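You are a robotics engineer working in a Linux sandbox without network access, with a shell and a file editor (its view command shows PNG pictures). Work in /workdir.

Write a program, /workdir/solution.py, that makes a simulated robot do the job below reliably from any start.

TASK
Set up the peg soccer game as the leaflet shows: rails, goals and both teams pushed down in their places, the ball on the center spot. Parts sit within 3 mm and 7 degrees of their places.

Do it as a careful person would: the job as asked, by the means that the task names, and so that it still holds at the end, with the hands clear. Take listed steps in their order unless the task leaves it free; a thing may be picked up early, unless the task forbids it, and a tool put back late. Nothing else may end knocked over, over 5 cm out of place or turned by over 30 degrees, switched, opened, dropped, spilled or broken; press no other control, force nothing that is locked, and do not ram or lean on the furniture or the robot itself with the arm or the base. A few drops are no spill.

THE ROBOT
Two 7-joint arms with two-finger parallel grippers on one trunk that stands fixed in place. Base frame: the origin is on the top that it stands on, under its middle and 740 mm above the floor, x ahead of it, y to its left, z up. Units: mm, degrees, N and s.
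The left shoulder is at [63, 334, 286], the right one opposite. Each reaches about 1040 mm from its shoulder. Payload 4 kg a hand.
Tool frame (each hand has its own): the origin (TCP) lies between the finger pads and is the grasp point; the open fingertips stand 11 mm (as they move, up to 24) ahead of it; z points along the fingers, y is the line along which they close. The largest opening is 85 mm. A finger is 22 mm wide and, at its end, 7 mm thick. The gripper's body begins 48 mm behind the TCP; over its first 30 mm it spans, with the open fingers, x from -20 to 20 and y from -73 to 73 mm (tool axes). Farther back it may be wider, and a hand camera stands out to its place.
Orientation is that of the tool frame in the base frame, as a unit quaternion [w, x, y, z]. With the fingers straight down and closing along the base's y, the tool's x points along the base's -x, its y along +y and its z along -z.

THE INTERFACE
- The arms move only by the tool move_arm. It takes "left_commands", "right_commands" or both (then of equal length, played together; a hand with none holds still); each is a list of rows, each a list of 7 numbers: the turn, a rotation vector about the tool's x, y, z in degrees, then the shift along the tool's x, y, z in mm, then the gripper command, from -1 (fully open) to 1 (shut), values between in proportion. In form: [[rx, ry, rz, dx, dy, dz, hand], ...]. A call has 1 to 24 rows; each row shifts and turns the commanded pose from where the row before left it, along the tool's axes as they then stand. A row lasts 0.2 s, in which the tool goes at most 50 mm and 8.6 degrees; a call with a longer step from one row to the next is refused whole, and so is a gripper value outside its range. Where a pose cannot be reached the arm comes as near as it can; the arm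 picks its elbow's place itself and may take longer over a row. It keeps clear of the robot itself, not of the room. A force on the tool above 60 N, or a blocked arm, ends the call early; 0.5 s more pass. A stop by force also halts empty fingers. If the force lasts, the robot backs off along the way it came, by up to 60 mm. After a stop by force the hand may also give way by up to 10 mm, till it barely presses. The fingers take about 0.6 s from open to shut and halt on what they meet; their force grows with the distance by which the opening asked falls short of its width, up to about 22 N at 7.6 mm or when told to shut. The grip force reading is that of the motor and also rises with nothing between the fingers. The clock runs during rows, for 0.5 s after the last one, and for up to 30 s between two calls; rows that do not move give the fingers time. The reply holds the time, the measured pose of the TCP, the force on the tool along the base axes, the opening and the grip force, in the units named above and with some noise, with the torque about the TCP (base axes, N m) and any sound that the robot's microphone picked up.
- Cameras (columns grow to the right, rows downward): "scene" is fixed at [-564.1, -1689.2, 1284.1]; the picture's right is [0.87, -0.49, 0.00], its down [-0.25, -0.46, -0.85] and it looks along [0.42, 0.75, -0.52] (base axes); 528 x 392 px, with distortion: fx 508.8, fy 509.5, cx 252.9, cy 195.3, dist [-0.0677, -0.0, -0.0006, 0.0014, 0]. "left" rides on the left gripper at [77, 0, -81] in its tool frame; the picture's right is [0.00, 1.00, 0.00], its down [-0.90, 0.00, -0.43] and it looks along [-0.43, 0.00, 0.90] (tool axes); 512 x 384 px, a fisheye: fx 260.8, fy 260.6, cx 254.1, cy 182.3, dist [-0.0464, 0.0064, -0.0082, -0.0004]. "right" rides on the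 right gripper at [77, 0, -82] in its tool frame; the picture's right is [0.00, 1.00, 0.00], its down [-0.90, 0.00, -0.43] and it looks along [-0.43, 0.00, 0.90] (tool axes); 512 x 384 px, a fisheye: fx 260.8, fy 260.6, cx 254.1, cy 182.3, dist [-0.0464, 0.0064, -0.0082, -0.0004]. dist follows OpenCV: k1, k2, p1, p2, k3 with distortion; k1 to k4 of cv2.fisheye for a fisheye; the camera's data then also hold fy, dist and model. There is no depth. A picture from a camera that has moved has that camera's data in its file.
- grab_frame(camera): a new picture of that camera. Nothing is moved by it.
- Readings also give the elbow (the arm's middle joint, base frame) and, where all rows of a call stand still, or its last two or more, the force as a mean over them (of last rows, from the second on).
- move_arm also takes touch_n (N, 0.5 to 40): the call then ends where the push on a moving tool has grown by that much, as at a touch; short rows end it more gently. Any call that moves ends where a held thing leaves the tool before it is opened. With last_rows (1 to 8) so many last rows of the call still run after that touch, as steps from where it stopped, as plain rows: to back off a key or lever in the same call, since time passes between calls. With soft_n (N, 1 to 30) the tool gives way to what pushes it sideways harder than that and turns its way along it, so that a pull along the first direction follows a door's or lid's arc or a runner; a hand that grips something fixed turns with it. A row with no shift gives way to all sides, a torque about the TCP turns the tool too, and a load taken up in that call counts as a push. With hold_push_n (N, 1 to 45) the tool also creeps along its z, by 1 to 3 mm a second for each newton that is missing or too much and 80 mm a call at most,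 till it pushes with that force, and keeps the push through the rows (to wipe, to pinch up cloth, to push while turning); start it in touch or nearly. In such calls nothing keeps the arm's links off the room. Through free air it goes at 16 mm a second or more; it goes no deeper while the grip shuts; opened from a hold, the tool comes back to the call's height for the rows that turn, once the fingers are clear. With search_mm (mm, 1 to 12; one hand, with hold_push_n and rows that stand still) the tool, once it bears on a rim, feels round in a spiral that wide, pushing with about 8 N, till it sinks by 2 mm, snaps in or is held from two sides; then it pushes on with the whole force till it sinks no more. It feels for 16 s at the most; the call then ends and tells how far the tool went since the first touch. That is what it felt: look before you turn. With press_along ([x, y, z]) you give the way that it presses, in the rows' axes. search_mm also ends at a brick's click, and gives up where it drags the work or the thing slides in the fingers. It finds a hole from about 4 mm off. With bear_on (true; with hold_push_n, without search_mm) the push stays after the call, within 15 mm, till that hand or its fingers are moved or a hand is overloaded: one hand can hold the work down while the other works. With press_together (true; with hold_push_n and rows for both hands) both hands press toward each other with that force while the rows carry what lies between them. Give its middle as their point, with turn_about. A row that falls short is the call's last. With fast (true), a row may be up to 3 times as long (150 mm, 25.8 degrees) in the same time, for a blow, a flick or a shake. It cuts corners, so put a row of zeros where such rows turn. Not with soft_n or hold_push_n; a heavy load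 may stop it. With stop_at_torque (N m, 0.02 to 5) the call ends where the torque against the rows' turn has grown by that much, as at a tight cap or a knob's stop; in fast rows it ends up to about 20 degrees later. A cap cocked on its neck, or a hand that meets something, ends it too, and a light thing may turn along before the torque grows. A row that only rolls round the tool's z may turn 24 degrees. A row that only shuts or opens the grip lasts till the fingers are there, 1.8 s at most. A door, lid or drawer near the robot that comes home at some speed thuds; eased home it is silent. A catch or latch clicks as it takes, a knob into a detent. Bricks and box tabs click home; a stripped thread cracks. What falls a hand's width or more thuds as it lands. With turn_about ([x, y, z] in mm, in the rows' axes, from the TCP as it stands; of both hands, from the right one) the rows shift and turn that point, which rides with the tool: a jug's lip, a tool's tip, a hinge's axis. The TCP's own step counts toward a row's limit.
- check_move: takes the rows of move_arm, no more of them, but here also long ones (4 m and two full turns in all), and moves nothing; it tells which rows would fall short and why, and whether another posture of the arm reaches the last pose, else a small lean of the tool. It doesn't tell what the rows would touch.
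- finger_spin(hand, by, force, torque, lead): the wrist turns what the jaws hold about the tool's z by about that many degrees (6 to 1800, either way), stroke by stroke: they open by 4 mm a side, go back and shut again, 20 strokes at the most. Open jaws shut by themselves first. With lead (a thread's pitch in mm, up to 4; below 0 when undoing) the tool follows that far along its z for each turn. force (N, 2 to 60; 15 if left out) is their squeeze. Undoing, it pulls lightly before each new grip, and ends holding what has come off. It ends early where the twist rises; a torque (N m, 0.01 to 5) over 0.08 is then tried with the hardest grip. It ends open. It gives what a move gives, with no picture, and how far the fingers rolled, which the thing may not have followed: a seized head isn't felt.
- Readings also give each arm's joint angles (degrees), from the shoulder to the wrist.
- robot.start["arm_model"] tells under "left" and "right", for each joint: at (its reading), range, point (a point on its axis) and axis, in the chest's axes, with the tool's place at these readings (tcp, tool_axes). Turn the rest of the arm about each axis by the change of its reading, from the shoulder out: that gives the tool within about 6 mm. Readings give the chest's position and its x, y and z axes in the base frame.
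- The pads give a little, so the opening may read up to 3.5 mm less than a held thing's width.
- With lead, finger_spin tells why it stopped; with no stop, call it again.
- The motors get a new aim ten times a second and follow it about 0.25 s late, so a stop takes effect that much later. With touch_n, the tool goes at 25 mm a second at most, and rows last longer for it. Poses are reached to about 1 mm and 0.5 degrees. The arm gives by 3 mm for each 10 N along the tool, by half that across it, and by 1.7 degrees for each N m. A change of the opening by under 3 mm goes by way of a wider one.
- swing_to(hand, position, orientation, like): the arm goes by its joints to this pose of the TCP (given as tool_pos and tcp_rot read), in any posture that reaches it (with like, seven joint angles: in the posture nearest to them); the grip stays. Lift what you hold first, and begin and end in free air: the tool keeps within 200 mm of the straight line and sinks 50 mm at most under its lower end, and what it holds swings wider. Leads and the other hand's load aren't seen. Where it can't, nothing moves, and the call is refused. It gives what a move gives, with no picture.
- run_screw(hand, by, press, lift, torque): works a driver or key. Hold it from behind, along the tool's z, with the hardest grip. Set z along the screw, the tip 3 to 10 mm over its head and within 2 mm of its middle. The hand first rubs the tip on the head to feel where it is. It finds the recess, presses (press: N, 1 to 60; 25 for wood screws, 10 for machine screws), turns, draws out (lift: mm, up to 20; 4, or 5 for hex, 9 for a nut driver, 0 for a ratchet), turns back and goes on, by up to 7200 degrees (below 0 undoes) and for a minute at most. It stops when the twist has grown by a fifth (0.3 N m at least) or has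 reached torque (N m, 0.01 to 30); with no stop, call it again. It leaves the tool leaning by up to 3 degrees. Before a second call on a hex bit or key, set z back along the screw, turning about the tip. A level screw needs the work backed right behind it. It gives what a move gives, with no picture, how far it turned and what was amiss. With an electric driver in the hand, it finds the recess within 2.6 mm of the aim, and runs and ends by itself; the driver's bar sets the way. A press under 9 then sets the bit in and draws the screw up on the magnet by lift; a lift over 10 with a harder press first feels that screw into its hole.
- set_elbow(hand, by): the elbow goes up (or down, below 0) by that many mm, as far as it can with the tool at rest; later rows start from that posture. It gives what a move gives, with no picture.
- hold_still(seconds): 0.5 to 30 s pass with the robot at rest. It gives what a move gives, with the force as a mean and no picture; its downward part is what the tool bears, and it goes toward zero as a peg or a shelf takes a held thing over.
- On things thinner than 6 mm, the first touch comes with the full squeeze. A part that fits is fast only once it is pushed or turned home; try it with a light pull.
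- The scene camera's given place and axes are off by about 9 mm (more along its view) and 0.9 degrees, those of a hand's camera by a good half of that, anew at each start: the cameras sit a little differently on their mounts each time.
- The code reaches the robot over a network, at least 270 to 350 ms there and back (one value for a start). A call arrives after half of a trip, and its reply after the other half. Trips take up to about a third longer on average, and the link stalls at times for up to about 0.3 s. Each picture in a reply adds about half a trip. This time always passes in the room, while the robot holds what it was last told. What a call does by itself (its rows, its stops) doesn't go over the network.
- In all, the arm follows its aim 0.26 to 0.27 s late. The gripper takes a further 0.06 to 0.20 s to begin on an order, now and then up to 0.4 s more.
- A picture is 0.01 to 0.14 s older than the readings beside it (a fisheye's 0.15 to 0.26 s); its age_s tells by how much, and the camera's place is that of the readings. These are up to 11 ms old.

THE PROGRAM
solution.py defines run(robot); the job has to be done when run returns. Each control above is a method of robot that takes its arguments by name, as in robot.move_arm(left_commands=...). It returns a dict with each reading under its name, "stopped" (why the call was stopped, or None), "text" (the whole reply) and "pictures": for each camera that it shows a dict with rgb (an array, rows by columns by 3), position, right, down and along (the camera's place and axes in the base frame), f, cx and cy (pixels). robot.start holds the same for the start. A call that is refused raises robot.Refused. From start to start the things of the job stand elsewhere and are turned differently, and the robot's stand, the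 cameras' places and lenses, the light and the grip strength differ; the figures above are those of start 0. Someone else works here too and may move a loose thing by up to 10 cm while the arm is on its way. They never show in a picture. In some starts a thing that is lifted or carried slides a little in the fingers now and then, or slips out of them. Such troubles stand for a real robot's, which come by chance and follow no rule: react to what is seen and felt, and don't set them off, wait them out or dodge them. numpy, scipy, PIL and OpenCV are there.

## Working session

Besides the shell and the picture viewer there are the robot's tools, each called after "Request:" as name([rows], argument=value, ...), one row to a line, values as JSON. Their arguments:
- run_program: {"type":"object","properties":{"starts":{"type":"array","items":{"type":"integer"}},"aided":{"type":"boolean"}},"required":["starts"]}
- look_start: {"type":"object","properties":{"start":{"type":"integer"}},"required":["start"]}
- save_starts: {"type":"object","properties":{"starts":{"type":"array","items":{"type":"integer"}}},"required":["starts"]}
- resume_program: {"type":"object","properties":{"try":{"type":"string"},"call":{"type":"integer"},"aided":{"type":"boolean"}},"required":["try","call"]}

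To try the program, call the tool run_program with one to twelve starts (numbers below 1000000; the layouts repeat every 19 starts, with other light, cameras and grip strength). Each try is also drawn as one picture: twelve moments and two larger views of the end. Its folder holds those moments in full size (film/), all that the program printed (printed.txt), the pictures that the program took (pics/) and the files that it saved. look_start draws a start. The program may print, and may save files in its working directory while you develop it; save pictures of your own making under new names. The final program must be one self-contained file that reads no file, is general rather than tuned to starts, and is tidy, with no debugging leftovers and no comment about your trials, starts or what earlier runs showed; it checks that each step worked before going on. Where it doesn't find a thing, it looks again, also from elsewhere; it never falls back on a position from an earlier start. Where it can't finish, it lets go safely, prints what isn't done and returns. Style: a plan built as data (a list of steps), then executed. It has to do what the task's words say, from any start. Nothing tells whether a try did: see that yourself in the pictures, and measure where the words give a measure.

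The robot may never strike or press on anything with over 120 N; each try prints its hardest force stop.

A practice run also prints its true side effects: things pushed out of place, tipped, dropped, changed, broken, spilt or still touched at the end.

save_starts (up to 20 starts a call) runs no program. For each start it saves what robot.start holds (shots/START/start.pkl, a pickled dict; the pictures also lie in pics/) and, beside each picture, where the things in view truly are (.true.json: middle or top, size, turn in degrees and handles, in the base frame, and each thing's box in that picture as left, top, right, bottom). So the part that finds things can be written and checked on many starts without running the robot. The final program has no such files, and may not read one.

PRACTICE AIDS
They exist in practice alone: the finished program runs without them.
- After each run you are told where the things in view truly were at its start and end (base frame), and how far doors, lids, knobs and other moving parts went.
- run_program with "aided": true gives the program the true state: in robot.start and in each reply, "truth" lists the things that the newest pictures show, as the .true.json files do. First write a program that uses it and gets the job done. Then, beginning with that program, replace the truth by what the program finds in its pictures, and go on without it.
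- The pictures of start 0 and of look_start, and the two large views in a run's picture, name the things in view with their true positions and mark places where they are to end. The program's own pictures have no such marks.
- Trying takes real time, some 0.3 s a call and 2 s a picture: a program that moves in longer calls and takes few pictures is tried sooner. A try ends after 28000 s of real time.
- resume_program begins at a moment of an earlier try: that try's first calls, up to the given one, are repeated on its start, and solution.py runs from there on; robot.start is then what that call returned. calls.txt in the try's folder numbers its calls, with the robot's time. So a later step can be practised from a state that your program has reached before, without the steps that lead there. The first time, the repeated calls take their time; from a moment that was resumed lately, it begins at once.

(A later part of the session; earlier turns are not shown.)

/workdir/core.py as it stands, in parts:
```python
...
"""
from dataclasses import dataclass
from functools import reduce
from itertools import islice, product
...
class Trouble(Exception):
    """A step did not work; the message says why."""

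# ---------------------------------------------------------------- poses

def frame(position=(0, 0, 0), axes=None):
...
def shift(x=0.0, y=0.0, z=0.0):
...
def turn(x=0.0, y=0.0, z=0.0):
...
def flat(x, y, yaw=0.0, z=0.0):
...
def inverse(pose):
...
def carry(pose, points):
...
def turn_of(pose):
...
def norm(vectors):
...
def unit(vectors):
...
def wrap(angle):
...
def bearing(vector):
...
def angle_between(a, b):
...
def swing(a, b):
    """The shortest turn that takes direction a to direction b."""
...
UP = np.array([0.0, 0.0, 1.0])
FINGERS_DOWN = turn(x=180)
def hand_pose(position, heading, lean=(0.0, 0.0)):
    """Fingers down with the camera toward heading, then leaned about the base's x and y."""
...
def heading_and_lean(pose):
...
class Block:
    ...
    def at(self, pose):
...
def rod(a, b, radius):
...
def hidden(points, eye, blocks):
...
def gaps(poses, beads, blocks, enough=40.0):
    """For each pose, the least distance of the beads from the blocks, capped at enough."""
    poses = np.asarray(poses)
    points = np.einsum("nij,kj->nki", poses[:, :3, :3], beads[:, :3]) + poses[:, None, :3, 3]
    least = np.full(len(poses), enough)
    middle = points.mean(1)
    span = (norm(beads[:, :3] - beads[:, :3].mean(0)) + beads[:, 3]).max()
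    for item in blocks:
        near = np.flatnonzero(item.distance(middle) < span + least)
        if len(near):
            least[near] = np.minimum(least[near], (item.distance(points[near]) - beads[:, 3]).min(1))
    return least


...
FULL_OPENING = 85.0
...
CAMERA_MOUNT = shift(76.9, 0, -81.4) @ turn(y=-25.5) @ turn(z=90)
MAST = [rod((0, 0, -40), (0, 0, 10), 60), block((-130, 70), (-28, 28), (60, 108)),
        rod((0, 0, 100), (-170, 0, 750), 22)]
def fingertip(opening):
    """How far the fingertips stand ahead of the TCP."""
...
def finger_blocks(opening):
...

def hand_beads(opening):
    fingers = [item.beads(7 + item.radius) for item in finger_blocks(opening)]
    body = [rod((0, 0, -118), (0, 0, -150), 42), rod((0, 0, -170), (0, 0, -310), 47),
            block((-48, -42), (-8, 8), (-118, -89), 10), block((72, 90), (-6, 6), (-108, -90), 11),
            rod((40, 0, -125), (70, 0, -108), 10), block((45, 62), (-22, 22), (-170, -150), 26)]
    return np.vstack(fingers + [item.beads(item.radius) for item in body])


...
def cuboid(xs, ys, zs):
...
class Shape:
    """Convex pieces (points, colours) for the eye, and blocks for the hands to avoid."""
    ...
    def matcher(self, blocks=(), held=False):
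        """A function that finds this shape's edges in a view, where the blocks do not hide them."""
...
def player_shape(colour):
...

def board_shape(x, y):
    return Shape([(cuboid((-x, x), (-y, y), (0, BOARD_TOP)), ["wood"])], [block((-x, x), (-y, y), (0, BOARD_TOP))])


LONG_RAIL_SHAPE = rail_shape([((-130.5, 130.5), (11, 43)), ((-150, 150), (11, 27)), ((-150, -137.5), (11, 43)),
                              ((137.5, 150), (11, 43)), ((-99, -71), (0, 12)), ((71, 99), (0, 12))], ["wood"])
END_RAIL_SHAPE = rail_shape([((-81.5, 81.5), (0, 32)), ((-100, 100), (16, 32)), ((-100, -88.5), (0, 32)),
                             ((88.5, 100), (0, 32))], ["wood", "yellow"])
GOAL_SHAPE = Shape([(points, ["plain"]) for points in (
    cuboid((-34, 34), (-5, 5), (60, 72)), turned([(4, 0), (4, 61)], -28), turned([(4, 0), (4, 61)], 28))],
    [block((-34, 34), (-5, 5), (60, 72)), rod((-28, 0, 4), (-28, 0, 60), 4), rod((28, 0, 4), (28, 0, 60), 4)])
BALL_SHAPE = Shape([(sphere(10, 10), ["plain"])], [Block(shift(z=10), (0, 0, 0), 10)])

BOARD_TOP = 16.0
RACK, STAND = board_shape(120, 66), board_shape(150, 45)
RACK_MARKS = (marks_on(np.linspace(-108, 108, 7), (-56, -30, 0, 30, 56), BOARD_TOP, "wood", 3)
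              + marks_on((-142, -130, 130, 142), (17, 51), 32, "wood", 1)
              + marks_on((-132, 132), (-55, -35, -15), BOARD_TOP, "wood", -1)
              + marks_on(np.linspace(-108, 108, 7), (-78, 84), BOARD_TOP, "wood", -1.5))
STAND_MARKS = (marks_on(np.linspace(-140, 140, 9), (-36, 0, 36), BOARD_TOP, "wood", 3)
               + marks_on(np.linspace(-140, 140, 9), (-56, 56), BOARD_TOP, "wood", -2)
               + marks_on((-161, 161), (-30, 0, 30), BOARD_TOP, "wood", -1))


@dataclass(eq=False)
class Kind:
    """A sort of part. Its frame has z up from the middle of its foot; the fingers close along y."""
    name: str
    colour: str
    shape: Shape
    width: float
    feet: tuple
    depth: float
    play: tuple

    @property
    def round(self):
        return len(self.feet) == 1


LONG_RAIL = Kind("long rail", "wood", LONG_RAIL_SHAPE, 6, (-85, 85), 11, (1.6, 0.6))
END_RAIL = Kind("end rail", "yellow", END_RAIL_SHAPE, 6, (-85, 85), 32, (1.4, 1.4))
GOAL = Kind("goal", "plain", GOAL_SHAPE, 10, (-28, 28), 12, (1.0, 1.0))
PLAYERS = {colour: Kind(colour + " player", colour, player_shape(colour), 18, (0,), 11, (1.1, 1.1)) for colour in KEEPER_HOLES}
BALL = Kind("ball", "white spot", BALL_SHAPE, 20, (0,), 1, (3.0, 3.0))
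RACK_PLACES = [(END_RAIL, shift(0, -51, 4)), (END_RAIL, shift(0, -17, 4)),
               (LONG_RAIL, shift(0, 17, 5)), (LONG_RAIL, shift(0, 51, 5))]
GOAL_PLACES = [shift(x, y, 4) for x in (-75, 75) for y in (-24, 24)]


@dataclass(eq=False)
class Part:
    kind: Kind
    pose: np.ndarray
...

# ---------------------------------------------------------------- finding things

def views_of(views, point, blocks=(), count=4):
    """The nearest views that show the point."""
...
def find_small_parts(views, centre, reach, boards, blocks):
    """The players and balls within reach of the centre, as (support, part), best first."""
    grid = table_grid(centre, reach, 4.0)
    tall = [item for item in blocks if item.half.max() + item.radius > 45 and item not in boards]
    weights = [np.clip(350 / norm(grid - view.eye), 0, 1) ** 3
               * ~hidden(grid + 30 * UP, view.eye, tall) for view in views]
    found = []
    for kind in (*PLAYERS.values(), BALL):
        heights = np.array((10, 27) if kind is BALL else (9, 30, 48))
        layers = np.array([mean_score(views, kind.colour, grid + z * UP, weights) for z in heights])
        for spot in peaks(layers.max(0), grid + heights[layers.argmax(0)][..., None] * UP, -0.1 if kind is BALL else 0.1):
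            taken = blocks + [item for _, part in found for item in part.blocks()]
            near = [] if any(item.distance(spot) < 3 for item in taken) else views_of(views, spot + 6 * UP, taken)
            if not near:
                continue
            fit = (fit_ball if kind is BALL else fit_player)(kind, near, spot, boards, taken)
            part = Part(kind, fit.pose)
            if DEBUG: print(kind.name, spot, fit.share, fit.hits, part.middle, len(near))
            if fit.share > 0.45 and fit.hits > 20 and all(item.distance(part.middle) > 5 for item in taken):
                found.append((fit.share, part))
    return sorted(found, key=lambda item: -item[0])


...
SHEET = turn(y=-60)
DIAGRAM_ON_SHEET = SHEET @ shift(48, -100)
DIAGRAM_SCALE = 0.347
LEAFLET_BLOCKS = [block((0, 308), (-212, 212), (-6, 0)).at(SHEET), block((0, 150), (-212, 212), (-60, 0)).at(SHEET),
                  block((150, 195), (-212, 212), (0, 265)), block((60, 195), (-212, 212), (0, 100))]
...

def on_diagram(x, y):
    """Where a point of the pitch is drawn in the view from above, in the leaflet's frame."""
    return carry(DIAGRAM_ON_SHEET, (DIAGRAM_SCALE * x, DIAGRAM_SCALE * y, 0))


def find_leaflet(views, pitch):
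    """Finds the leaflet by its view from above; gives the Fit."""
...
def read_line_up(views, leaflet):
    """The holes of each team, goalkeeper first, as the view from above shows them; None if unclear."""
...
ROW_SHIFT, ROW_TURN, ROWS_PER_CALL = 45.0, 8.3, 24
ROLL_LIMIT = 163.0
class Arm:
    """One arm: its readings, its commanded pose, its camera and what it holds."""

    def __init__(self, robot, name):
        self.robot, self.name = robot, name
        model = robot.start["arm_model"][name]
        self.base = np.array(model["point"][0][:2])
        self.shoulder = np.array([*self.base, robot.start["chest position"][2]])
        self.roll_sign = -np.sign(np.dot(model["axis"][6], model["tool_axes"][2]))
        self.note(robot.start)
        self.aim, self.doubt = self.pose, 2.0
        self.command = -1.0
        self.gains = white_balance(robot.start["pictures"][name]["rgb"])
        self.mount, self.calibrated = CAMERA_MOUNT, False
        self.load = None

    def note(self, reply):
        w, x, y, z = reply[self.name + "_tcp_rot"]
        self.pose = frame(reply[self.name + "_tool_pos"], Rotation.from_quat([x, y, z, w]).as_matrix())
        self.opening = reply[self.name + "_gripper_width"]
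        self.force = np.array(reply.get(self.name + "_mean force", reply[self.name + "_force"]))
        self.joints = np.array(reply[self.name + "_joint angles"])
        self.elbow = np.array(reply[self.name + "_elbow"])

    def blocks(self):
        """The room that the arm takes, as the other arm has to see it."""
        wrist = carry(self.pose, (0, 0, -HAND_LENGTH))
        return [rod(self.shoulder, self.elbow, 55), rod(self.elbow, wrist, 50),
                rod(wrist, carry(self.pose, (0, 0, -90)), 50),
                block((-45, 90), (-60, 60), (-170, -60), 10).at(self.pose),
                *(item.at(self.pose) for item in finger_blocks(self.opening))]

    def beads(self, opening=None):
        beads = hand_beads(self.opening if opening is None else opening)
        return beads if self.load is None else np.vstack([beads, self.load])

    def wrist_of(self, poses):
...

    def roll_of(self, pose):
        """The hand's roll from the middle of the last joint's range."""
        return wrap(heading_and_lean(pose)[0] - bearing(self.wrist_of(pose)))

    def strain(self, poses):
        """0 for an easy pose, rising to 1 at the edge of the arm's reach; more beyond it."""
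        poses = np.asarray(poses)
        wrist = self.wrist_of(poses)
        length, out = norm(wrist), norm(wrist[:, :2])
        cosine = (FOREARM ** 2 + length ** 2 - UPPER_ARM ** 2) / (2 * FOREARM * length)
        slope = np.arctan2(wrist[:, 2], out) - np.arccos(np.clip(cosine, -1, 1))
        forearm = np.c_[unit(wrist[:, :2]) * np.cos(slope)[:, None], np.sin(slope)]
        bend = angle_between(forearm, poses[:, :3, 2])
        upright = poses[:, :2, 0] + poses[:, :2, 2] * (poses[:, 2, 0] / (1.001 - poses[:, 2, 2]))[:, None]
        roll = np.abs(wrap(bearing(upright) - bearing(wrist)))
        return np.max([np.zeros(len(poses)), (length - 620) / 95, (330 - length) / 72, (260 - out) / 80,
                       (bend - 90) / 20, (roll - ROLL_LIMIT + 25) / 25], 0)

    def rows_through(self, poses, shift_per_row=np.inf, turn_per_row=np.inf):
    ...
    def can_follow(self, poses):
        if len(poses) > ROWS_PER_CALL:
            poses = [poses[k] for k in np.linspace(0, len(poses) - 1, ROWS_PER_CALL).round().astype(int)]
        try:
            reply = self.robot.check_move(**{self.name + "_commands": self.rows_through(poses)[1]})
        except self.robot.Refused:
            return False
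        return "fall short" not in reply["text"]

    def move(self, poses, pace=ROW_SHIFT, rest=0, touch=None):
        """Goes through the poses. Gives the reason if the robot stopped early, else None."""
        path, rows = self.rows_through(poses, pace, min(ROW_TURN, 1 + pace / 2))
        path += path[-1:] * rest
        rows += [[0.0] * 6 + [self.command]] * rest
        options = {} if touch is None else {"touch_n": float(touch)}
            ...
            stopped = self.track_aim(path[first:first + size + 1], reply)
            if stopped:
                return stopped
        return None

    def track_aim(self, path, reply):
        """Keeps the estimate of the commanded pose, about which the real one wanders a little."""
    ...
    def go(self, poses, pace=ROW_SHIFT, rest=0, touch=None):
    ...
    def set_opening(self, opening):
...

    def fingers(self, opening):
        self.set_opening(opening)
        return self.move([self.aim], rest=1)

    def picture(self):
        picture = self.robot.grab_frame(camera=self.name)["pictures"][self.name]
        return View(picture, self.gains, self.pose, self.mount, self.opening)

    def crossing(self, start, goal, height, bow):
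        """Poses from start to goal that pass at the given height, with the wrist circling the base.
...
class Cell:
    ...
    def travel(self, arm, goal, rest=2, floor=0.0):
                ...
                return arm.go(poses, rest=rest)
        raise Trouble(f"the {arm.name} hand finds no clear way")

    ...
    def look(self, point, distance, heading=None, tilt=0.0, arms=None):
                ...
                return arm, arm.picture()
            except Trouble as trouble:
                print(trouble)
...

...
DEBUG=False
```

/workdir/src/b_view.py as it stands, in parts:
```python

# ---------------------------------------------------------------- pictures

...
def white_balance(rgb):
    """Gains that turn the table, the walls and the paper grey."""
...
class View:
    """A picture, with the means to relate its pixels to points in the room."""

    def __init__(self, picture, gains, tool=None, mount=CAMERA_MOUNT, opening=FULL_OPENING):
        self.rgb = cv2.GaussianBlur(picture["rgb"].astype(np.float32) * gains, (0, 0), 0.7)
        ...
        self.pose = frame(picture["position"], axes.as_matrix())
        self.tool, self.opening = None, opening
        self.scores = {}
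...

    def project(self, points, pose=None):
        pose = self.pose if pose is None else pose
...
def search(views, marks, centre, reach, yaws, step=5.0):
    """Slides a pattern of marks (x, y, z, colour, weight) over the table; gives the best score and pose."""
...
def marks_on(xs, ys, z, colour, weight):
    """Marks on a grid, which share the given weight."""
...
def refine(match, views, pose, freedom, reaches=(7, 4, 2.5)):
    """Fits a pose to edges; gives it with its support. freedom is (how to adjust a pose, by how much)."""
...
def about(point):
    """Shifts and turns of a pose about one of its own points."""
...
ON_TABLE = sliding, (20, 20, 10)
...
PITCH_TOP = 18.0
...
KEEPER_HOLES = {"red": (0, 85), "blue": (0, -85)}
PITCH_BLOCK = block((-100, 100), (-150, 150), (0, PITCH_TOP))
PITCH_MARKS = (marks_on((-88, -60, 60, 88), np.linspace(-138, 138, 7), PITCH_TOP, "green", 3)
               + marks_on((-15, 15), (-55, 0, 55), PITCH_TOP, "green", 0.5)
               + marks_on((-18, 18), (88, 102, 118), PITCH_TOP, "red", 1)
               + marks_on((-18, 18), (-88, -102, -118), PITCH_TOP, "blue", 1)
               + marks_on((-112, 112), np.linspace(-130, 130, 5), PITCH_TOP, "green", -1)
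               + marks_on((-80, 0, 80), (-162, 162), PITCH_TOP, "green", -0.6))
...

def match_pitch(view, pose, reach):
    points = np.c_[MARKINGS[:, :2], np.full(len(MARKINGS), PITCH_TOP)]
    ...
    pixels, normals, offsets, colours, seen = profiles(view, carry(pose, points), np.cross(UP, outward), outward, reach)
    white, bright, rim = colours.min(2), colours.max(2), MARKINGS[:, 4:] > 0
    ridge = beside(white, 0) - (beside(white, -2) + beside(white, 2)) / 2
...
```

```bash
cd /workdir; python3 - <<'E'
p='/workdir/src/c_parts.py'; s=open(p).read()
s=s.replace("shift(48, -100)","shift(51.5, -100.3)").replace("0.347","0.344")
a=s.index("LEAFLET_BLOCKS ="); b=s.index("def on_diagram")
s=s[:a]+'''LEAFLET_BLOCKS = [block((0, 309), (-211, 211), (-100, 0)).at(SHEET), block((110, 197), (-211, 211), (0, 190))]
WALL_BLOCKS = [block((200, 900), (-2000, 2000), (0, 2000)), block((150, 200), (120, 2000), (330, 450))]


'''+s[b:]
a=s.index("BOARD_TOP = 16.0"); b=s.index("# ---------------------------------------------------------------- finding things")
s=s[:a]+'''BOARD_TOP = 16.0
RACK_MARKS = (marks_on(np.linspace(-108, 108, 7), (-56, -30, 0, 30, 56), BOARD_TOP, "wood", 3)
              + marks_on((-132, 132), (-55, -35, -15), BOARD_TOP, "wood", -1)
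              + marks_on(np.linspace(-108, 108, 7), (-78, 84), BOARD_TOP, "wood", -1.5))
LONG_RAIL_MARKS = marks_on((-142, -130, 130, 142), (17, 51), 32, "wood", 1)
STAND_MARKS = (marks_on(np.linspace(-140, 140, 9), (-36, 0, 36), BOARD_TOP, "wood", 3)
               + marks_on(np.linspace(-140, 140, 9), (-56, 56), BOARD_TOP, "wood", -2)
               + marks_on((-161, 161), (-30, 0, 30), BOARD_TOP, "wood", -1))
PAD_POINT = (0, 0, 14)


def grip_at(point, depth, tilt, width):
    """A part's pose in the tool frame when the fingertips reach by depth past this point of it."""
    return inverse(shift(*point) @ turn(y=tilt) @ FINGERS_DOWN @ shift(z=depth - fingertip(width)))


def edge_grips(top, depth, width, places):
    """Pairs of cost and grip, for a flat part taken by its upper edge."""
    return [(abs(tilt) / 10 + abs(along) / 15, grip_at((along, 0, top), depth - abs(tilt) / 8, tilt, width))
            for along in places for tilt in (0, -12, 12, -25)]


def player_grips():
    grips = [(3.0, grip_at((0, 0, 25), 6, tilt, 18)) for tilt in (-90, 90, -75, 75)]
    for tilt in (0, -10, 10, -20, 20, -30, 30, -38, 38, -45, -52, -58):
        cos, sin = np.cos(np.radians(tilt)), abs(np.sin(np.radians(tilt)))
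        for cost, depth, lowest in ((0, 14, 16), (0.5, 14, 21), (1, (6.5 - 11 * cos) / max(sin, 0.5), 15.5)):
            grips.append((cost + abs(tilt) / 12, grip_at((0, 0, lowest + depth * cos + 11 * sin), depth, tilt, 18)))
    return grips


def ball_grips():
    return [(abs(tilt) / 10, grip_at((0, 0, 10), 6 - abs(tilt) / 5.5, tilt, 20)) for tilt in (0, -10, 10, -20, 20)]


@dataclass(eq=False)
class Kind:
    """A sort of part. Its frame has z up from the middle of its foot; the fingers close along y.

    feet: where along x it enters its place; depth: how far; play: how far off (x, y) it still goes in."""
    name: str
    colour: str
    shape: Shape
    width: float
    grips: list
    feet: tuple
    depth: float
    play: tuple

    @property
    def spins(self):
        """The turns that leave the part looking the same."""
        return [turn(z=angle) for angle in range(0, 360, 12 if len(self.feet) == 1 else 180)]

    @property
    def opening(self):
        return self.width + 16


LONG_RAIL = Kind("long rail", "wood", LONG_RAIL_SHAPE, 6, edge_grips(43, 21, 6, (0, -25, 25)), (-85, 85), 11, (1.6, 0.6))
END_RAIL = Kind("end rail", "yellow", END_RAIL_SHAPE, 6, edge_grips(32, 16, 6, (0, -25, 25)), (-85, 85), 32, (1.4, 1.4))
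GOAL = Kind("goal", "plain", GOAL_SHAPE, 10, edge_grips(72, 18, 10, (0,)), (-28, 28), 12, (1.0, 1.0))
PLAYERS = {team: Kind(team + " player", team, player_shape(team), 18, player_grips(), (0,), 11, (1.1, 1.1))
           for team in KEEPER_HOLES}
BALL = Kind("ball", "white spot", BALL_SHAPE, 20, ball_grips(), (0,), 1, (3.0, 3.0))
RACK_PLACES = [(END_RAIL, shift(0, -51, 4)), (END_RAIL, shift(0, -17, 4)),
               (LONG_RAIL, shift(0, 17, 5)), (LONG_RAIL, shift(0, 51, 5))]
GOAL_PLACES = [shift(x, y, 4) for x in (-75, 75) for y in (-24, 24)]


@dataclass(eq=False)
class Board:
    """The pitch, the rack or the team stand."""
    name: str
    shape: Shape
    marks: list
    pose: np.ndarray = None

    def block(self):
        return self.shape.blocks[0].at(self.pose)


@dataclass(eq=False)
class Part:
    """A part where it rests; one that sits in a board moves along with it."""
    kind: Kind
    pose: np.ndarray
    board: Board = None
    placed: bool = False

    @property
    def middle(self):
        return carry(self.pose, self.kind.shape.middle)

    def blocks(self):
        return [item.at(self.pose) for item in self.kind.shape.blocks]

    def beads(self):
        return np.vstack([item.beads(8) for item in self.blocks()])


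'''+s[b:]
s=s.replace('''def board_shape(x, y):
    return Shape([(cuboid((-x, x), (-y, y), (0, BOARD_TOP)), ["wood"])], [block((-x, x), (-y, y), (0, BOARD_TOP))])''','''def board_shape(x, y, top):
    return Shape([(cuboid((-x, x), (-y, y), (0, top)), ["wood"])], [block((-x, x), (-y, y), (0, top))])''')
s=s.replace("if fit.share > 0.45 and fit.hits > 20 and","if fit.share > (0.55 if kind is BALL else 0.45) and fit.hits > 20 and")
open(p,'w').write(s)

p='/workdir/src/b_view.py'; s=open(p).read()
s=s.replace("PITCH_BLOCK = block((-100, 100), (-150, 150), (0, PITCH_TOP))\n","")
s=s.replace('''def match_pitch(view, pose, reach):''','''def match_pitch(view, pose, reach, blocks=()):''')
s=s.replace('''    white, bright, rim =''','''    seen &= ~hidden(carry(pose, points), view.eye, blocks)
    white, bright, rim =''')
s=s.replace('''    def project(self''','''    def seen_from(self, pose):
        """The same view, with its place given in the frame of this pose."""
        view = copy(self)
        view.pose = inverse(pose) @ self.pose
        return view

    def project(self''')
s=s.replace("self.tool, self.opening = None, opening","self.tool, self.opening, self.camera = None, opening, camera").replace("opening=FULL_OPENING):","opening=FULL_OPENING, camera=\"scene\"):")
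open(p,'w').write(s)
p='/workdir/src/a_base.py'; s=open(p).read()
s=s.replace("from dataclasses import","from copy import copy\nfrom dataclasses import").replace("from functools import reduce","from functools import lru_cache, partial, reduce")
s=s.replace('''def hand_beads(opening):''','''@lru_cache(maxsize=None)
def hand_beads(opening):''')
s=s.replace('''# ---------------------------------------------------------------- poses
''','''class Dropped(Trouble):
    """The part has left the fingers."""


# ---------------------------------------------------------------- poses
''')
open(p,'w').write(s)

p='/workdir/src/d_arm.py'; s=open(p).read()
s=s.replace("        self.load = None\n","        self.held = None\n").replace("self.mount, self.calibrated = CAMERA_MOUNT, False","self.mount = CAMERA_MOUNT")
s=s.replace('''    """One arm: its readings, its commanded pose, its camera and what it holds."""''','''    """One arm: its readings, its commanded pose (aim), its camera and the part it holds (in the tool frame)."""''')
s=s.replace('''                *(item.at(self.pose) for item in finger_blocks(self.opening))]

    def beads(self, opening=None):
        beads = hand_beads(self.opening if opening is None else opening)
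        return beads if self.load is None else np.vstack([beads, self.load])
''','''                *(item.at(self.pose) for item in finger_blocks(self.opening) + (self.held.blocks() if self.held else []))]

    def beads(self):
        beads = hand_beads(round(self.opening))
        return np.vstack([beads, self.held.beads()]) if self.held else beads
''')
s=s.replace('''        self.joints =''','''        self.torque = np.array(reply[self.name + "_ft_torque"])
        self.joints =''')
s=s.replace('''            if stopped:
                return stopped
        return None

    def track''','''            if self.held and self.opening < self.held.kind.width - 4.5:
                self.held = None
                raise Dropped(f"the part slipped out of the {self.name} hand")
            if stopped:
                return stopped
        return None

    def track''')
s=s.replace("View(picture, self.gains, self.pose, self.mount, self.opening)","View(picture, self.gains, self.pose, self.mount, self.opening, self.name)")
s=s.replace('''    def fingers(self, opening):
        self.set_opening(opening)
        return self.move([self.aim], rest=1)
''','''    def fingers(self, opening):
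        self.set_opening(opening)
        self.move([self.aim], rest=1)

    def lift(self, height, pace=15.0):
        self.go([shift(z=height) @ self.aim], pace, rest=2)
''')
open(p,'w').write(s)
E
cat > src/e_room.py <<'E'


# ---------------------------------------------------------------- what is known about the table

TABLE = block((-2000, 2000), (-2000, 2000), (-99, 0))
UNSEEN_LEAFLET = [block((0, 330), (-290, 290), (-200, 0)).at(shift(-30) @ SHEET)]
OTHER_KIT = [block((-350, 500), (88, 2000), (0, 90)), block((-350, 500), (220, 2000), (0, 275))]


class Room:
    """The boards, the leaflet and the parts, as last seen."""

    def __init__(self, bases):
        self.fixtures = MAST + [rod((*base, 0), (*base, 290), 48) for base in bases]
        self.pitch = Board("pitch", board_shape(100, 150, PITCH_TOP), PITCH_MARKS)
        self.rack = Board("rack", board_shape(120, 66, BOARD_TOP), RACK_MARKS)
        self.stand = Board("team stand", board_shape(150, 45, BOARD_TOP), STAND_MARKS)
        self.leaflet = None
        self.parts = []

    def boards(self):
        return [board.block() for board in (self.pitch, self.rack, self.stand) if board.pose is not None]

    def blocks(self, without=()):
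        """Everything that stands on the table, with wide margins for what has not been seen yet."""
        blocks = self.fixtures + self.boards()
        blocks += [item for part in self.parts if part not in without for item in part.blocks()]
        if self.pitch.pose is None:
            return blocks + [block((0, 2000), (-2000, 2000), (0, 280))]
        pitch = frame(self.pitch.pose[:3, 3])
        leaflet = pitch @ shift(165) if self.leaflet is None else self.leaflet
        blocks += [item.at(leaflet) for item in (UNSEEN_LEAFLET if self.leaflet is None else LEAFLET_BLOCKS) + WALL_BLOCKS]
        rack = pitch @ shift(y=250) if self.rack.pose is None else frame(self.rack.pose[:3, 3])
        return blocks + [item.at(rack) for item in OTHER_KIT]

    def loose(self, kind):
        return [part for part in self.parts if part.kind is kind and not part.placed]

    def move_board(self, board, pose):
        for part in self.parts:
            if part.board is board:
                part.pose = pose @ inverse(board.pose) @ part.pose
        board.pose = pose

    def fit_board(self, board, views, start=None, blocks=()):
        """Fits the board's pose to the views; tells whether that worked."""
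        start = board.pose if start is None else start
        inside = [part for part in self.parts if part.board is board]
        if board is self.pitch:
            blocks = [*blocks, *(item for part in self.parts for item in part.blocks())]
            match = partial(match_pitch, blocks=blocks)
        else:
            pieces = [(carry(inverse(board.pose) @ part.pose, points), colours)
                      for part in inside for points, colours in part.kind.shape.pieces]
            others = [item for part in self.parts if part not in inside for item in part.blocks()]
            match = Shape(board.shape.pieces + pieces, []).matcher([*blocks, *others])
        fit = refine(match, views, start, ON_TABLE)
        trace("board", board.name, fit.pose[:2, 3], bearing(fit.pose[:3, 0]), fit.share, fit.hits)
        if fit.share < 0.45 or fit.hits < 40:
            return False
        self.move_board(board, fit.pose)
        return True

    def search_board(self, board, views):
        """Looks for a board that has been moved."""
        yaw = bearing(board.pose[:3, 0])
        pose = search(views, board.marks, board.pose[:2, 3], 140, yaw + np.arange(-45, 46, 3), 3.0)[1]
        return self.fit_board(board, views, pose)

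    def find_rack(self, views):
        self.parts = [part for part in self.parts if part.board is not self.rack]
        score, self.rack.pose = search(views, RACK_MARKS + LONG_RAIL_MARKS, self.pitch.pose[:2, 3], 420, range(0, 360, 4))
        self.parts += [Part(kind, self.rack.pose @ place, self.rack) for kind, place in RACK_PLACES]
        return score > 0.5 and self.fit_board(self.rack, views_of(views, self.rack.pose[:3, 3]))

    def find_stand(self, views):
        self.parts = [part for part in self.parts if part.board is not self.stand]
        score, self.stand.pose = search(views, STAND_MARKS, self.pitch.pose[:2, 3], 420, range(0, 180, 4))
        if score < 0.5 or not self.fit_board(self.stand, views_of(views, self.stand.pose[:3, 3])):
            return False
        for place in GOAL_PLACES:
            goal = Part(GOAL, self.stand.pose @ place, self.stand)
            fit = refine(GOAL_SHAPE.matcher(self.boards()), views_of(views, goal.middle), goal.pose,
                         (sliding, (1, 1, 1)), (3, 2.5))
            if fit.share > 0.42:
                self.parts.append(goal)
        return len(self.loose(GOAL)) == 2

    def find_small_parts(self, views, centre, reach):
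        """Replaces what is known of the loose players and the ball near the centre by what the views show."""
        self.parts = [part for part in self.parts if part.placed or len(part.kind.feet) > 1
                      or np.abs(part.middle[:2] - centre[:2]).max() > reach - 10 or not views_of(views, part.middle)]
        for share, part in find_small_parts(views, centre, reach, self.boards(), self.blocks()):
            trace("found", part.kind.name, part.middle, angle_between(part.pose[:3, 2], UP), share)
            self.parts.append(part)

    def free_spots(self):
        """Upright poses on the table round the pitch, well away from everything."""
        spots = [self.pitch.pose @ shift(x, y) for x in range(-230, 231, 46) for y in range(-350, 141, 49)]
        blocks = self.blocks()
        room = [min(item.distance(spot[:3, 3] + 12 * UP) for item in blocks) for spot in spots]
        return [spots[k] for k in np.argsort(room)[::-1] if room[k] > 35]
E
cat > src/f_cell.py <<'E'


# ---------------------------------------------------------------- moving about and looking

LOW_THINGS = block((-2000, 2000), (-2000, 2000), (0, 58))
SURVEY_SPOTS = [(0, 255), (-210, 60), (-200, -240), (-20, -300), (190, -310)]
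FURTHER_SPOTS = [(120, 0), (-130, -120), (130, -190), (-150, 190), (280, -280), (-130, -340), (-270, -130), (170, 240)]


class Cell:
    """Both arms in the room."""

    def __init__(self, robot):
        self.robot = robot
        self.arms = [Arm(robot, "left"), Arm(robot, "right")]
        self.room = Room([arm.base for arm in self.arms])
        self.active = None

    def other(self, arm):
        return self.arms[1 - self.arms.index(arm)]

    def obstacles(self, arm, without=()):
        """What the arm has to avoid once the other one has made way, which it does unless it holds a part."""
        other = self.other(arm)
        busy = other.blocks() if other.held else [rod(other.shoulder, other.shoulder + 450 * UP, 60)]
        return [TABLE] + self.room.blocks(without) + busy

    def travel(self, arm, goal, rest=3, then=()):
        """Takes the hand to the goal by the lowest clear way, if it can go on from there through then."""
        other = self.other(arm)
        if self.active is not arm and not other.held:
            self.active = other
            self.park(other)
        self.active = arm
        blocks, beads = [TABLE] + self.room.blocks() + other.blocks(), arm.beads()
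        needed = min(10.0, gaps([arm.aim, goal], beads, blocks).min() - 2)
        ways = product((100, 125, 150, 190, 250, 335, 390), (0, 50, 110, -60))
        for height, bow in sorted(ways, key=lambda way: max(way[0], min(arm.aim[2, 3], goal[2, 3])) + abs(way[1])):
            poses = arm.crossing(arm.aim, goal, height, bow)
            dense = np.array(arm.rows_through(poses, 20)[0])
            if (arm.strain(dense).max() < max(1.15, arm.strain([arm.aim])[0] + 0.05)
                    and gaps(poses[:-1], beads, blocks + [LOW_THINGS]).min() >= needed + 6
                    and gaps(dense, beads, blocks).min() >= needed):
                if arm.can_follow([*poses, *then]):
                    return arm.go(poses, rest=rest)
                if not arm.can_follow([*arm.crossing(arm.aim, goal, 335, 0), *then]):
                    break
        raise NoWay(f"the {arm.name} hand finds no clear way")

    def park(self, arm):
        heading = np.sign(arm.base[1]) * 58
        spot = carry(flat(*arm.base, heading), (370, 0, 335))
        if norm(arm.aim[:3, 3] - spot) > 30:
            self.travel(arm, hand_pose(spot, heading + np.clip(arm.roll_of(arm.aim), -90, 90)), rest=0)

    def first_reachable(self, choices, purpose):
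        """Goes to the cheapest choice (cost, arm, pose, further poses, ...) that can be reached; gives it."""
        tried = []
        for choice in sorted(choices, key=lambda choice: choice[0]):
            _, arm, pose, then = choice[:4]
            if any(arm is a and norm(turn_of(inverse(p) @ pose)) < 18 for a, p in tried):
                continue
            try:
                self.travel(arm, pose, then=then)
                return choice
            except NoWay:
                trace("no way", arm.name, pose[:3, 3], heading_and_lean(pose))
                tried.append((arm, pose))
                if len(tried) == 12:
                    break
        raise NoWay(f"no hand can get there {purpose}")

    def effort(self, arm, poses):
        """A cost for taking the arm to each pose; infinite where it cannot be held."""
        strain = arm.strain(poses)
        rolling = np.abs(arm.roll_of(poses) - arm.roll_of(arm.aim)) / 300
        return np.where((strain < 1) & (poses[:, 2, 2] < -0.45), 2 * strain ** 2 + rolling, np.inf)

    def look(self, point, distance, heading=None, tilt=0.0, arms=None):
        """Takes a picture of the point, as nearly from the given side and as steeply as the arms can."""
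        poses, costs = [], []
        for turned, tilted, scale in product(range(0, 360, 15), (0, -15, 15, 30), (1, 1.3, 1.7)):
            pose = hand_pose((0, 0, 0), turned + (heading or 0)) @ turn(y=-tilt - tilted)
            pose[:3, 3] = point - carry(pose @ CAMERA_MOUNT, distance * scale * unit((0, -0.16, 1)))
            poses.append(pose)
            costs.append(abs(tilted) / 20 + 3 * (scale - 1) + (heading is not None) * abs(wrap(turned)) / 35)
        poses, choices = np.array(poses), []
        for arm in arms or [arm for arm in self.arms if not arm.held]:
            total = costs + self.effort(arm, poses) + (arm is not self.active) * 1.0
            able = np.isfinite(total)
            clear = gaps(poses[able], arm.beads(), self.obstacles(arm) + [LOW_THINGS]) > 20
            choices += [(cost, arm, pose, ()) for cost, pose in zip(total[able][clear], poses[able][clear])]
        return self.first_reachable(choices, "to look")[1].picture()

    def look_round(self, point, distance, count=2):
        """Pictures of the point from different sides."""
        views = [self.look(point, distance)]
        for k in range(1, count):
            views.append(self.look(point, distance, bearing(views[0].eye - point) + (100, -100, 180)[k - 1]))
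        return views

    def find_pitch(self):
        """Finds the pitch roughly, in the first pictures or else in further ones."""
        pictures = self.robot.start["pictures"]
        views = [View(pictures["scene"], white_balance(pictures["scene"]["rgb"]))]
        views += [View(pictures[arm.name], arm.gains, arm.pose) for arm in self.arms]
        for arm in self.arms:
            arm.go([shift(z=max(0, 335 - arm.aim[2, 3])) @ arm.aim])
        for y in (0, -350, 350, None):
            score, pose = search(views, PITCH_MARKS, (400, 0), 600, range(0, 360, 10), 8.0)
            if score > 0.2:
                self.room.pitch.pose = pose
                return
            if y is not None:
                views = [self.look(np.array([340, y, 0]), 450, 180)]
        raise Trouble("the pitch is not to be found")

    def calibrate(self, arm):
        """Finds where the arm's camera sits, and with it where the pitch is; gives the views."""
        pitch = self.room.pitch
        views = [self.look(carry(pitch.pose, (20, 0, 0)), 390, 180, 0, [arm])]
        score, pose = search(views, PITCH_MARKS, pitch.pose[:2, 3], 150, range(0, 360, 3), 3.0)
        if score < 0.6:
            raise Trouble(f"the {arm.name} camera does not show the pitch")
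        arm.mount, pitch.pose, _ = calibrate(views, arm.mount, pose)
        centre = carry(pitch.pose, (0, 0, PITCH_TOP))
        around, side = bearing(centre[:2] - arm.base), np.sign(arm.roll_of(arm.aim))
        for roll, tilt in ((120, 22), (20, -12), (-70, 15), (-130, -8)):
            views.append(self.look(centre, 230, around + side * roll, tilt, [arm]))
            arm.mount, pitch.pose, share = calibrate(views, arm.mount, pitch.pose)
        trace("calibrated", arm.name, pitch.pose[:2, 3], bearing(pitch.pose[:3, 0]), share)
        if share < 0.6:
            raise Trouble(f"the {arm.name} camera's views of the pitch do not agree")
        return views

    def read_leaflet(self, views):
        for distance, heading in ((210, 180), (170, 150), (260, 210)):
            fit = find_leaflet(views, self.room.pitch.pose)
            trace("leaflet", fit.pose[:2, 3], bearing(fit.pose[:3, 0]), fit.share)
            found = fit.share > 0.5
            self.room.leaflet = fit.pose if found else None
            point = carry(fit.pose, on_diagram(0, 0)) if found else self.room.pitch.pose[:3, 3] + (190, 0, 40)
            views.append(self.look(point, distance if found else distance + 120, heading))
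            line_up = found and read_line_up(views[-1:], fit.pose)
            if line_up:
                return line_up
        raise Trouble("the leaflet cannot be read")

    def missing(self):
        """The kinds of small parts of which not all have been found."""
        counts = {PLAYERS["red"]: 4, PLAYERS["blue"]: 4, BALL: 1}
        return [kind for kind, count in counts.items() if sum(part.kind is kind for part in self.room.parts) < count]

    def look_at_spots(self, spots, distance):
        views = []
        for spot in spots:
            try:
                views.append(self.look(carry(self.room.pitch.pose, (*spot, 0)), distance))
            except NoWay:
                continue
        return views

    def survey(self):
        """Finds everything; gives the line-up that the leaflet shows."""
        room = self.room
        self.find_pitch()
        far, near = sorted(self.arms, key=lambda arm: -norm(arm.aim[:2, 3] - room.pitch.pose[:2, 3]))
        views = persist(self.calibrate, near) + persist(self.calibrate, far)
        line_up = self.read_leaflet(views)
        for spots, distance in ((SURVEY_SPOTS, 300), (FURTHER_SPOTS, 240)):
            views += self.look_at_spots(spots, distance)
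            boards = room.find_rack(views) & room.find_stand(views)
            room.find_small_parts(views, carry(room.pitch.pose, (0, -80, 0)), 420)
            if boards and not self.missing():
                break
        if not boards:
            raise Trouble("the rails and goals are not to be found")
        return line_up

    def find_again(self, point, reach=150):
        """Looks afresh at the small parts round a point."""
        point = np.array([point[0], point[1], 10.0])
        self.room.find_small_parts(self.look_round(point, 1.4 * reach + 60), point, reach)

    def find_all_again(self):
        views = self.look_at_spots([(0, 0)] + SURVEY_SPOTS + FURTHER_SPOTS, 280)
        self.room.find_small_parts(views, carry(self.room.pitch.pose, (0, -80, 0)), 440)

    def check_board(self, board, view, blocks=()):
        """Brings a board's pose up to date; looks from further off if it is no longer where it was."""
        before = board.pose
        if self.room.fit_board(board, [view], blocks=blocks) or self.room.search_board(board, [view]):
            return norm(board.pose[:2, 3] - before[:2, 3]) < 6
        if not self.room.search_board(board, self.look_round(board.pose[:3, 3], 330)):
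            raise Trouble(f"the {board.name} is not to be found")
        return False


def persist(action, *arguments, tries=2):
    """Does something, and again if it did not work."""
    for left in reversed(range(tries)):
        try:
            return action(*arguments)
        except Trouble as trouble:
            trace("trouble:", trouble)
            if not left:
                raise
E
cat > src/g_handle.py <<'E'


# ---------------------------------------------------------------- handling parts

ABOVE_PART, ABOVE_PLACE = 48.0, 12.0


def spun_toward(kind, pose, direction):
    """The same pose of a part, with its y as near to the direction as its symmetry allows."""
    local = direction @ pose[:3, :3]
    angle = bearing(local) - 90
    return pose @ turn(z=angle if len(kind.feet) == 1 else 180 * round(angle / 180))


def between_pads(kind, pose):
    """What becomes of a part's pose in the tool frame when the pads close on it."""
    pose = spun_toward(kind, pose, np.array([0, 1.0, 0]))
    contact = carry(pose, carry(inverse(pose), PAD_POINT) * (1, 0, 1))
    return shift(contact[0], 0, contact[2]) @ swing(pose[:3, 1], (0, 1, 0)) @ shift(*-contact) @ pose


class Guesses:
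    """Where a part's place may truly be, as shifts and turns from where it was seen; tries narrow them down."""

    def __init__(self, kind):
        random = np.random.default_rng(0)
        spread = (0.7, 0.45, 0.25) if len(kind.feet) > 1 else (0.7, 0.7, 0.0)
        self.kind = kind
        self.samples = random.normal(size=(1500, 3)) * spread * random.choice((1, 1, 2.5), (1500, 1))
        self.samples[0] = 0
        self.weights = np.ones(len(self.samples))

    def chance(self, offset):
        error = self.samples - offset
        across = np.abs(error[:, 1]) + max(self.kind.feet) * np.radians(np.abs(error[:, 2]))
        return 1 / (1 + np.hypot(error[:, 0] / self.kind.play[0], across / self.kind.play[1]) ** 6)

    def rule_out(self, offset):
        self.weights *= 1 - 0.9 * self.chance(offset)

    def best(self):
        if self.weights.min() == 1:
            return self.samples[0]
        return max(self.samples[:400], key=lambda offset: self.weights @ self.chance(offset))


class Handler(Cell):
    """Picks parts up and puts them down."""

    def ways_to_hold(self, arm, kind, grip, poses, blocks, opening):
        """(cost, tool pose) for each of the part's poses and spins at which the hand has room for this grip."""
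        tools = np.array([pose @ spin for pose in poses for spin in kind.spins]) @ inverse(grip)
        costs = self.effort(arm, tools)
        tools, costs = tools[np.isfinite(costs)], costs[np.isfinite(costs)]
        beads = hand_beads(round(opening))
        floors = [TABLE] + self.room.boards()
        room = np.minimum(gaps(tools, beads, floors, 9.0) + 3, gaps(tools, beads, [b for b in blocks if not any(
            np.array_equal(b.pose, floor.pose) for floor in floors)], 12.0))
        tools, costs, room = tools[room > 3.5], costs[room > 3.5], room[room > 3.5]
        for height in (16, 32, ABOVE_PART):
            room = np.minimum(room, gaps(shift(z=height) @ tools, beads, blocks, 12.0))
        costs = costs + 40 / np.maximum(room, 0.1) ** 2
        return sorted(zip(costs[room > 3.5], tools[room > 3.5]), key=lambda way: way[0])

    def grasps(self, part, targets):
        """The ways to take a part so that it can be put down at one of the targets."""
        kind, choices = part.kind, []
        pose = part.pose if angle_between(part.pose[:3, 2], UP) < 3 else spun_toward(
            kind, part.pose, np.cross(UP, part.pose[:3, 2]))
        for arm in self.arms:
            blocks = self.obstacles(arm, [part])
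            for cost, grip in sorted(kind.grips, key=lambda item: item[0]):
                if sum(choice[0] < cost + 0.5 for choice in choices if choice[1] is arm) > 12:
                    break
                takes = self.ways_to_hold(arm, kind, grip, [pose], blocks, kind.opening)
                puts = takes and self.ways_to_hold(arm, kind, grip, targets, blocks, kind.width + 10)
                if puts:
                    cost += puts[0][0] + (arm is not self.active) * 0.6
                    choices += [(cost + more, arm, shift(z=ABOVE_PART) @ tool, [tool], grip) for more, tool in takes]
        return choices

    def refit(self, part, view):
        """Measures a resting part again from near by; tells whether it is still there."""
        if part.board is not None:
            if not self.check_board(part.board, view):
                return False
            if part.kind is not GOAL:
                return True
        match = part.kind.shape.matcher(self.room.blocks([part]), held=True)
        fit = refine(match, [view], part.pose, (sliding, (5, 5, 5)))
        trace("refit", part.kind.name, fit.pose[:3, 3], fit.pose[:3, 3] - part.pose[:3, 3], fit.share, fit.hits)
        if fit.share < 0.45 or fit.hits < 15:
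            return False
        part.pose = fit.pose
        return True

    def pick(self, part, choices):
        """Takes the part by one of the choices, looking at it on the way down; gives the arm."""
        kind = part.kind
        _, arm, _, (tool,), _ = self.first_reachable(choices, f"to take the {kind.name}")
        trace("pick", kind.name, arm.name, tool[:3, 3], heading_and_lean(tool))
        relative = inverse(part.pose) @ tool
        arm.fingers(kind.opening)
        for height in (ABOVE_PART, 0):
            if not self.refit(part, arm.picture()):
                arm.lift(ABOVE_PART - height)
                raise Moved(f"the {kind.name} is not where it was")
            tool = part.pose @ relative
            arm.go([shift(z=height) @ tool], 10, rest=1)
            if height and arm.move([tool], 5, rest=2, touch=5):
                arm.lift(ABOVE_PART)
                raise Moved(f"the fingers met something beside the {kind.name}")
        arm.fingers(0)
        trace("closed", arm.opening, arm.force, (inverse(tool) @ arm.pose)[:3, 3])
        if abs(arm.opening - kind.width + 1) > 3:
            arm.fingers(kind.opening)
            arm.lift(ABOVE_PART)
            raise Moved(f"the fingers did not close on the {kind.name}")
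        self.room.parts.remove(part)
        arm.held = Part(kind, between_pads(kind, inverse(arm.pose) @ part.pose))
        arm.go([shift(z=14) @ arm.aim], 4)
        arm.lift(ABOVE_PART)
        return arm

    def fit_held(self, arm, views, sizes, start=None):
        """Fits the held part's pose to views that are given in the tool frame."""
        held = arm.held
        start = held.pose if start is None else start
        fingers = finger_blocks(arm.opening + 1)
        matchers = {True: held.kind.shape.matcher(held=True), False: held.kind.shape.matcher(fingers)}
        freedom = about(carry(inverse(start), PAD_POINT)), sizes
        return refine(lambda view, pose, reach: matchers[view.camera == arm.name](view, pose, reach), views, start, freedom)

    def has_slid(self, arm, view):
        """Whether the hand's own picture disagrees with how the part is thought to lie in it."""
        held = arm.held
        fit = self.fit_held(arm, [view.seen_from(view.tool)], (0.3, 0.3, 0.3, 0.2, 0.5, 0.2))
        moved = norm(carry(fit.pose, held.kind.shape.points) - carry(held.pose, held.kind.shape.points)).max()
        trace("own view", fit.share, fit.hits, moved, (inverse(held.pose) @ fit.pose)[:3, 3])
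        return fit.share < 0.5 or moved > 1.5

    def show(self, arm):
        """Holds the part before the other hand's camera and measures how it lies in the fingers."""
        held, other = arm.held, self.other(arm)
        centre = self.room.pitch.pose[:3, 3] + (-25, 0, 165)
        spots = np.array([hand_pose(centre, heading) for heading in (-15, 15, 165, 195)])
        self.first_reachable([(cost, arm, pose, ()) for cost, pose in zip(self.effort(arm, spots), spots)
                              if np.isfinite(cost)], "to show the part")
        views = [arm.picture().seen_from(arm.pose)]
        point = carry(arm.pose, held.middle)
        distance = 150 + 0.3 * held.kind.shape.size[0]
        views.append(self.look(point, distance, np.sign(other.base[1]) * 90, 35, [other]).seen_from(arm.pose))
        heading = heading_and_lean(arm.aim)[0]
        arm.go([hand_pose(centre, 2 * 180 * round(heading / 180) - heading)], rest=3)
        views.append(other.picture().seen_from(arm.pose))
        pivot, loose = about(carry(inverse(held.pose), PAD_POINT)), (6, 0.3, 6, 0.3, 10, 0.3)
        fit = self.fit_held(arm, views, loose)
        if fit.share < 0.7:
            starts = [pivot(held.pose, (x, 0, z, 0, tilt, 0)) for x, z, tilt in product((-7, 0, 7), (-7, 0), (-16, -6, 6, 16))]
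            fit = max([fit] + [self.fit_held(arm, views, loose, start) for start in starts], key=lambda f: f.share)
        step = inverse(held.pose) @ fit.pose
        trace("shown", fit.share, fit.hits, step[:3, 3], turn_of(step))
        self.active = other
        self.park(other)
        if fit.share < 0.45:
            raise Trouble(f"it is not clear how the {held.kind.name} lies in the fingers")
        held.pose = fit.pose

    def bring(self, arm, targets, height):
        """Carries the held part to this height over one of the targets; gives that target, suitably spun."""
        held = arm.held
        ways = self.ways_to_hold(arm, held.kind, held.pose, targets, self.obstacles(arm), held.kind.width + 10)
        choices = [(cost, arm, shift(z=height) @ tool, [tool]) for cost, tool in ways]
        return self.first_reachable(choices, f"to put the {held.kind.name} down")[3][0] @ held.pose

    def height_over(self, arm, target):
        """How high the held part's higher foot is over its place."""
        feet = [(x, 0, 0) for x in arm.held.kind.feet]
        return carry(inverse(target) @ arm.pose @ arm.held.pose, feet)[:, 2].max()

    def feel_in(self, arm, target, guesses, tries):
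        """Lowers the part with light touches, at the likeliest spots in turn, until it goes home."""
        kind = arm.held.kind
        for _ in range(tries):
            tool = target @ flat(*guesses.best()) @ inverse(arm.held.pose)
            arm.go([shift(z=kind.depth + 3) @ tool], 5, rest=2)
            lag = np.clip((arm.pose[:3, 3] - arm.aim[:3, 3]) * (1, 1, 0), -1, 1)
            tool = shift(*-0.5 * lag) @ tool
            arm.move([shift(z=kind.depth + 2) @ tool, shift(z=-2.5) @ tool], 1.3, touch=4)
            height = self.height_over(arm, target)
            reached = inverse(target) @ arm.pose @ arm.held.pose
            trace("touch", height, reached[:2, 3], bearing(reached[:3, 0]), arm.force @ target[:3, :3], arm.torque @ target[:3, :3])
            for _ in range(3):
                if height > kind.depth - 1.5:
                    break
                tool = shift(*np.clip(arm.force * (1, 1, 0) / 10, -0.7, 0.7)) @ tool
                arm.move([shift(z=min(height, 0) - 3) @ tool], 1.0, touch=5)
                before, height = height, self.height_over(arm, target)
                trace("  push", height, arm.force @ target[:3, :3], arm.torque @ target[:3, :3])
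                if height < 1.5:
                    return True
                if before - height < 0.5:
                    break
            arm.go([shift(z=max(kind.depth + 3 - height, 0) + 1) @ arm.aim], 5)
            if height > kind.depth + 2:
                return False
            guesses.rule_out(np.array([*reached[:2, 3], bearing(reached[:3, 0])]))
        return False

    def let_go(self, arm):
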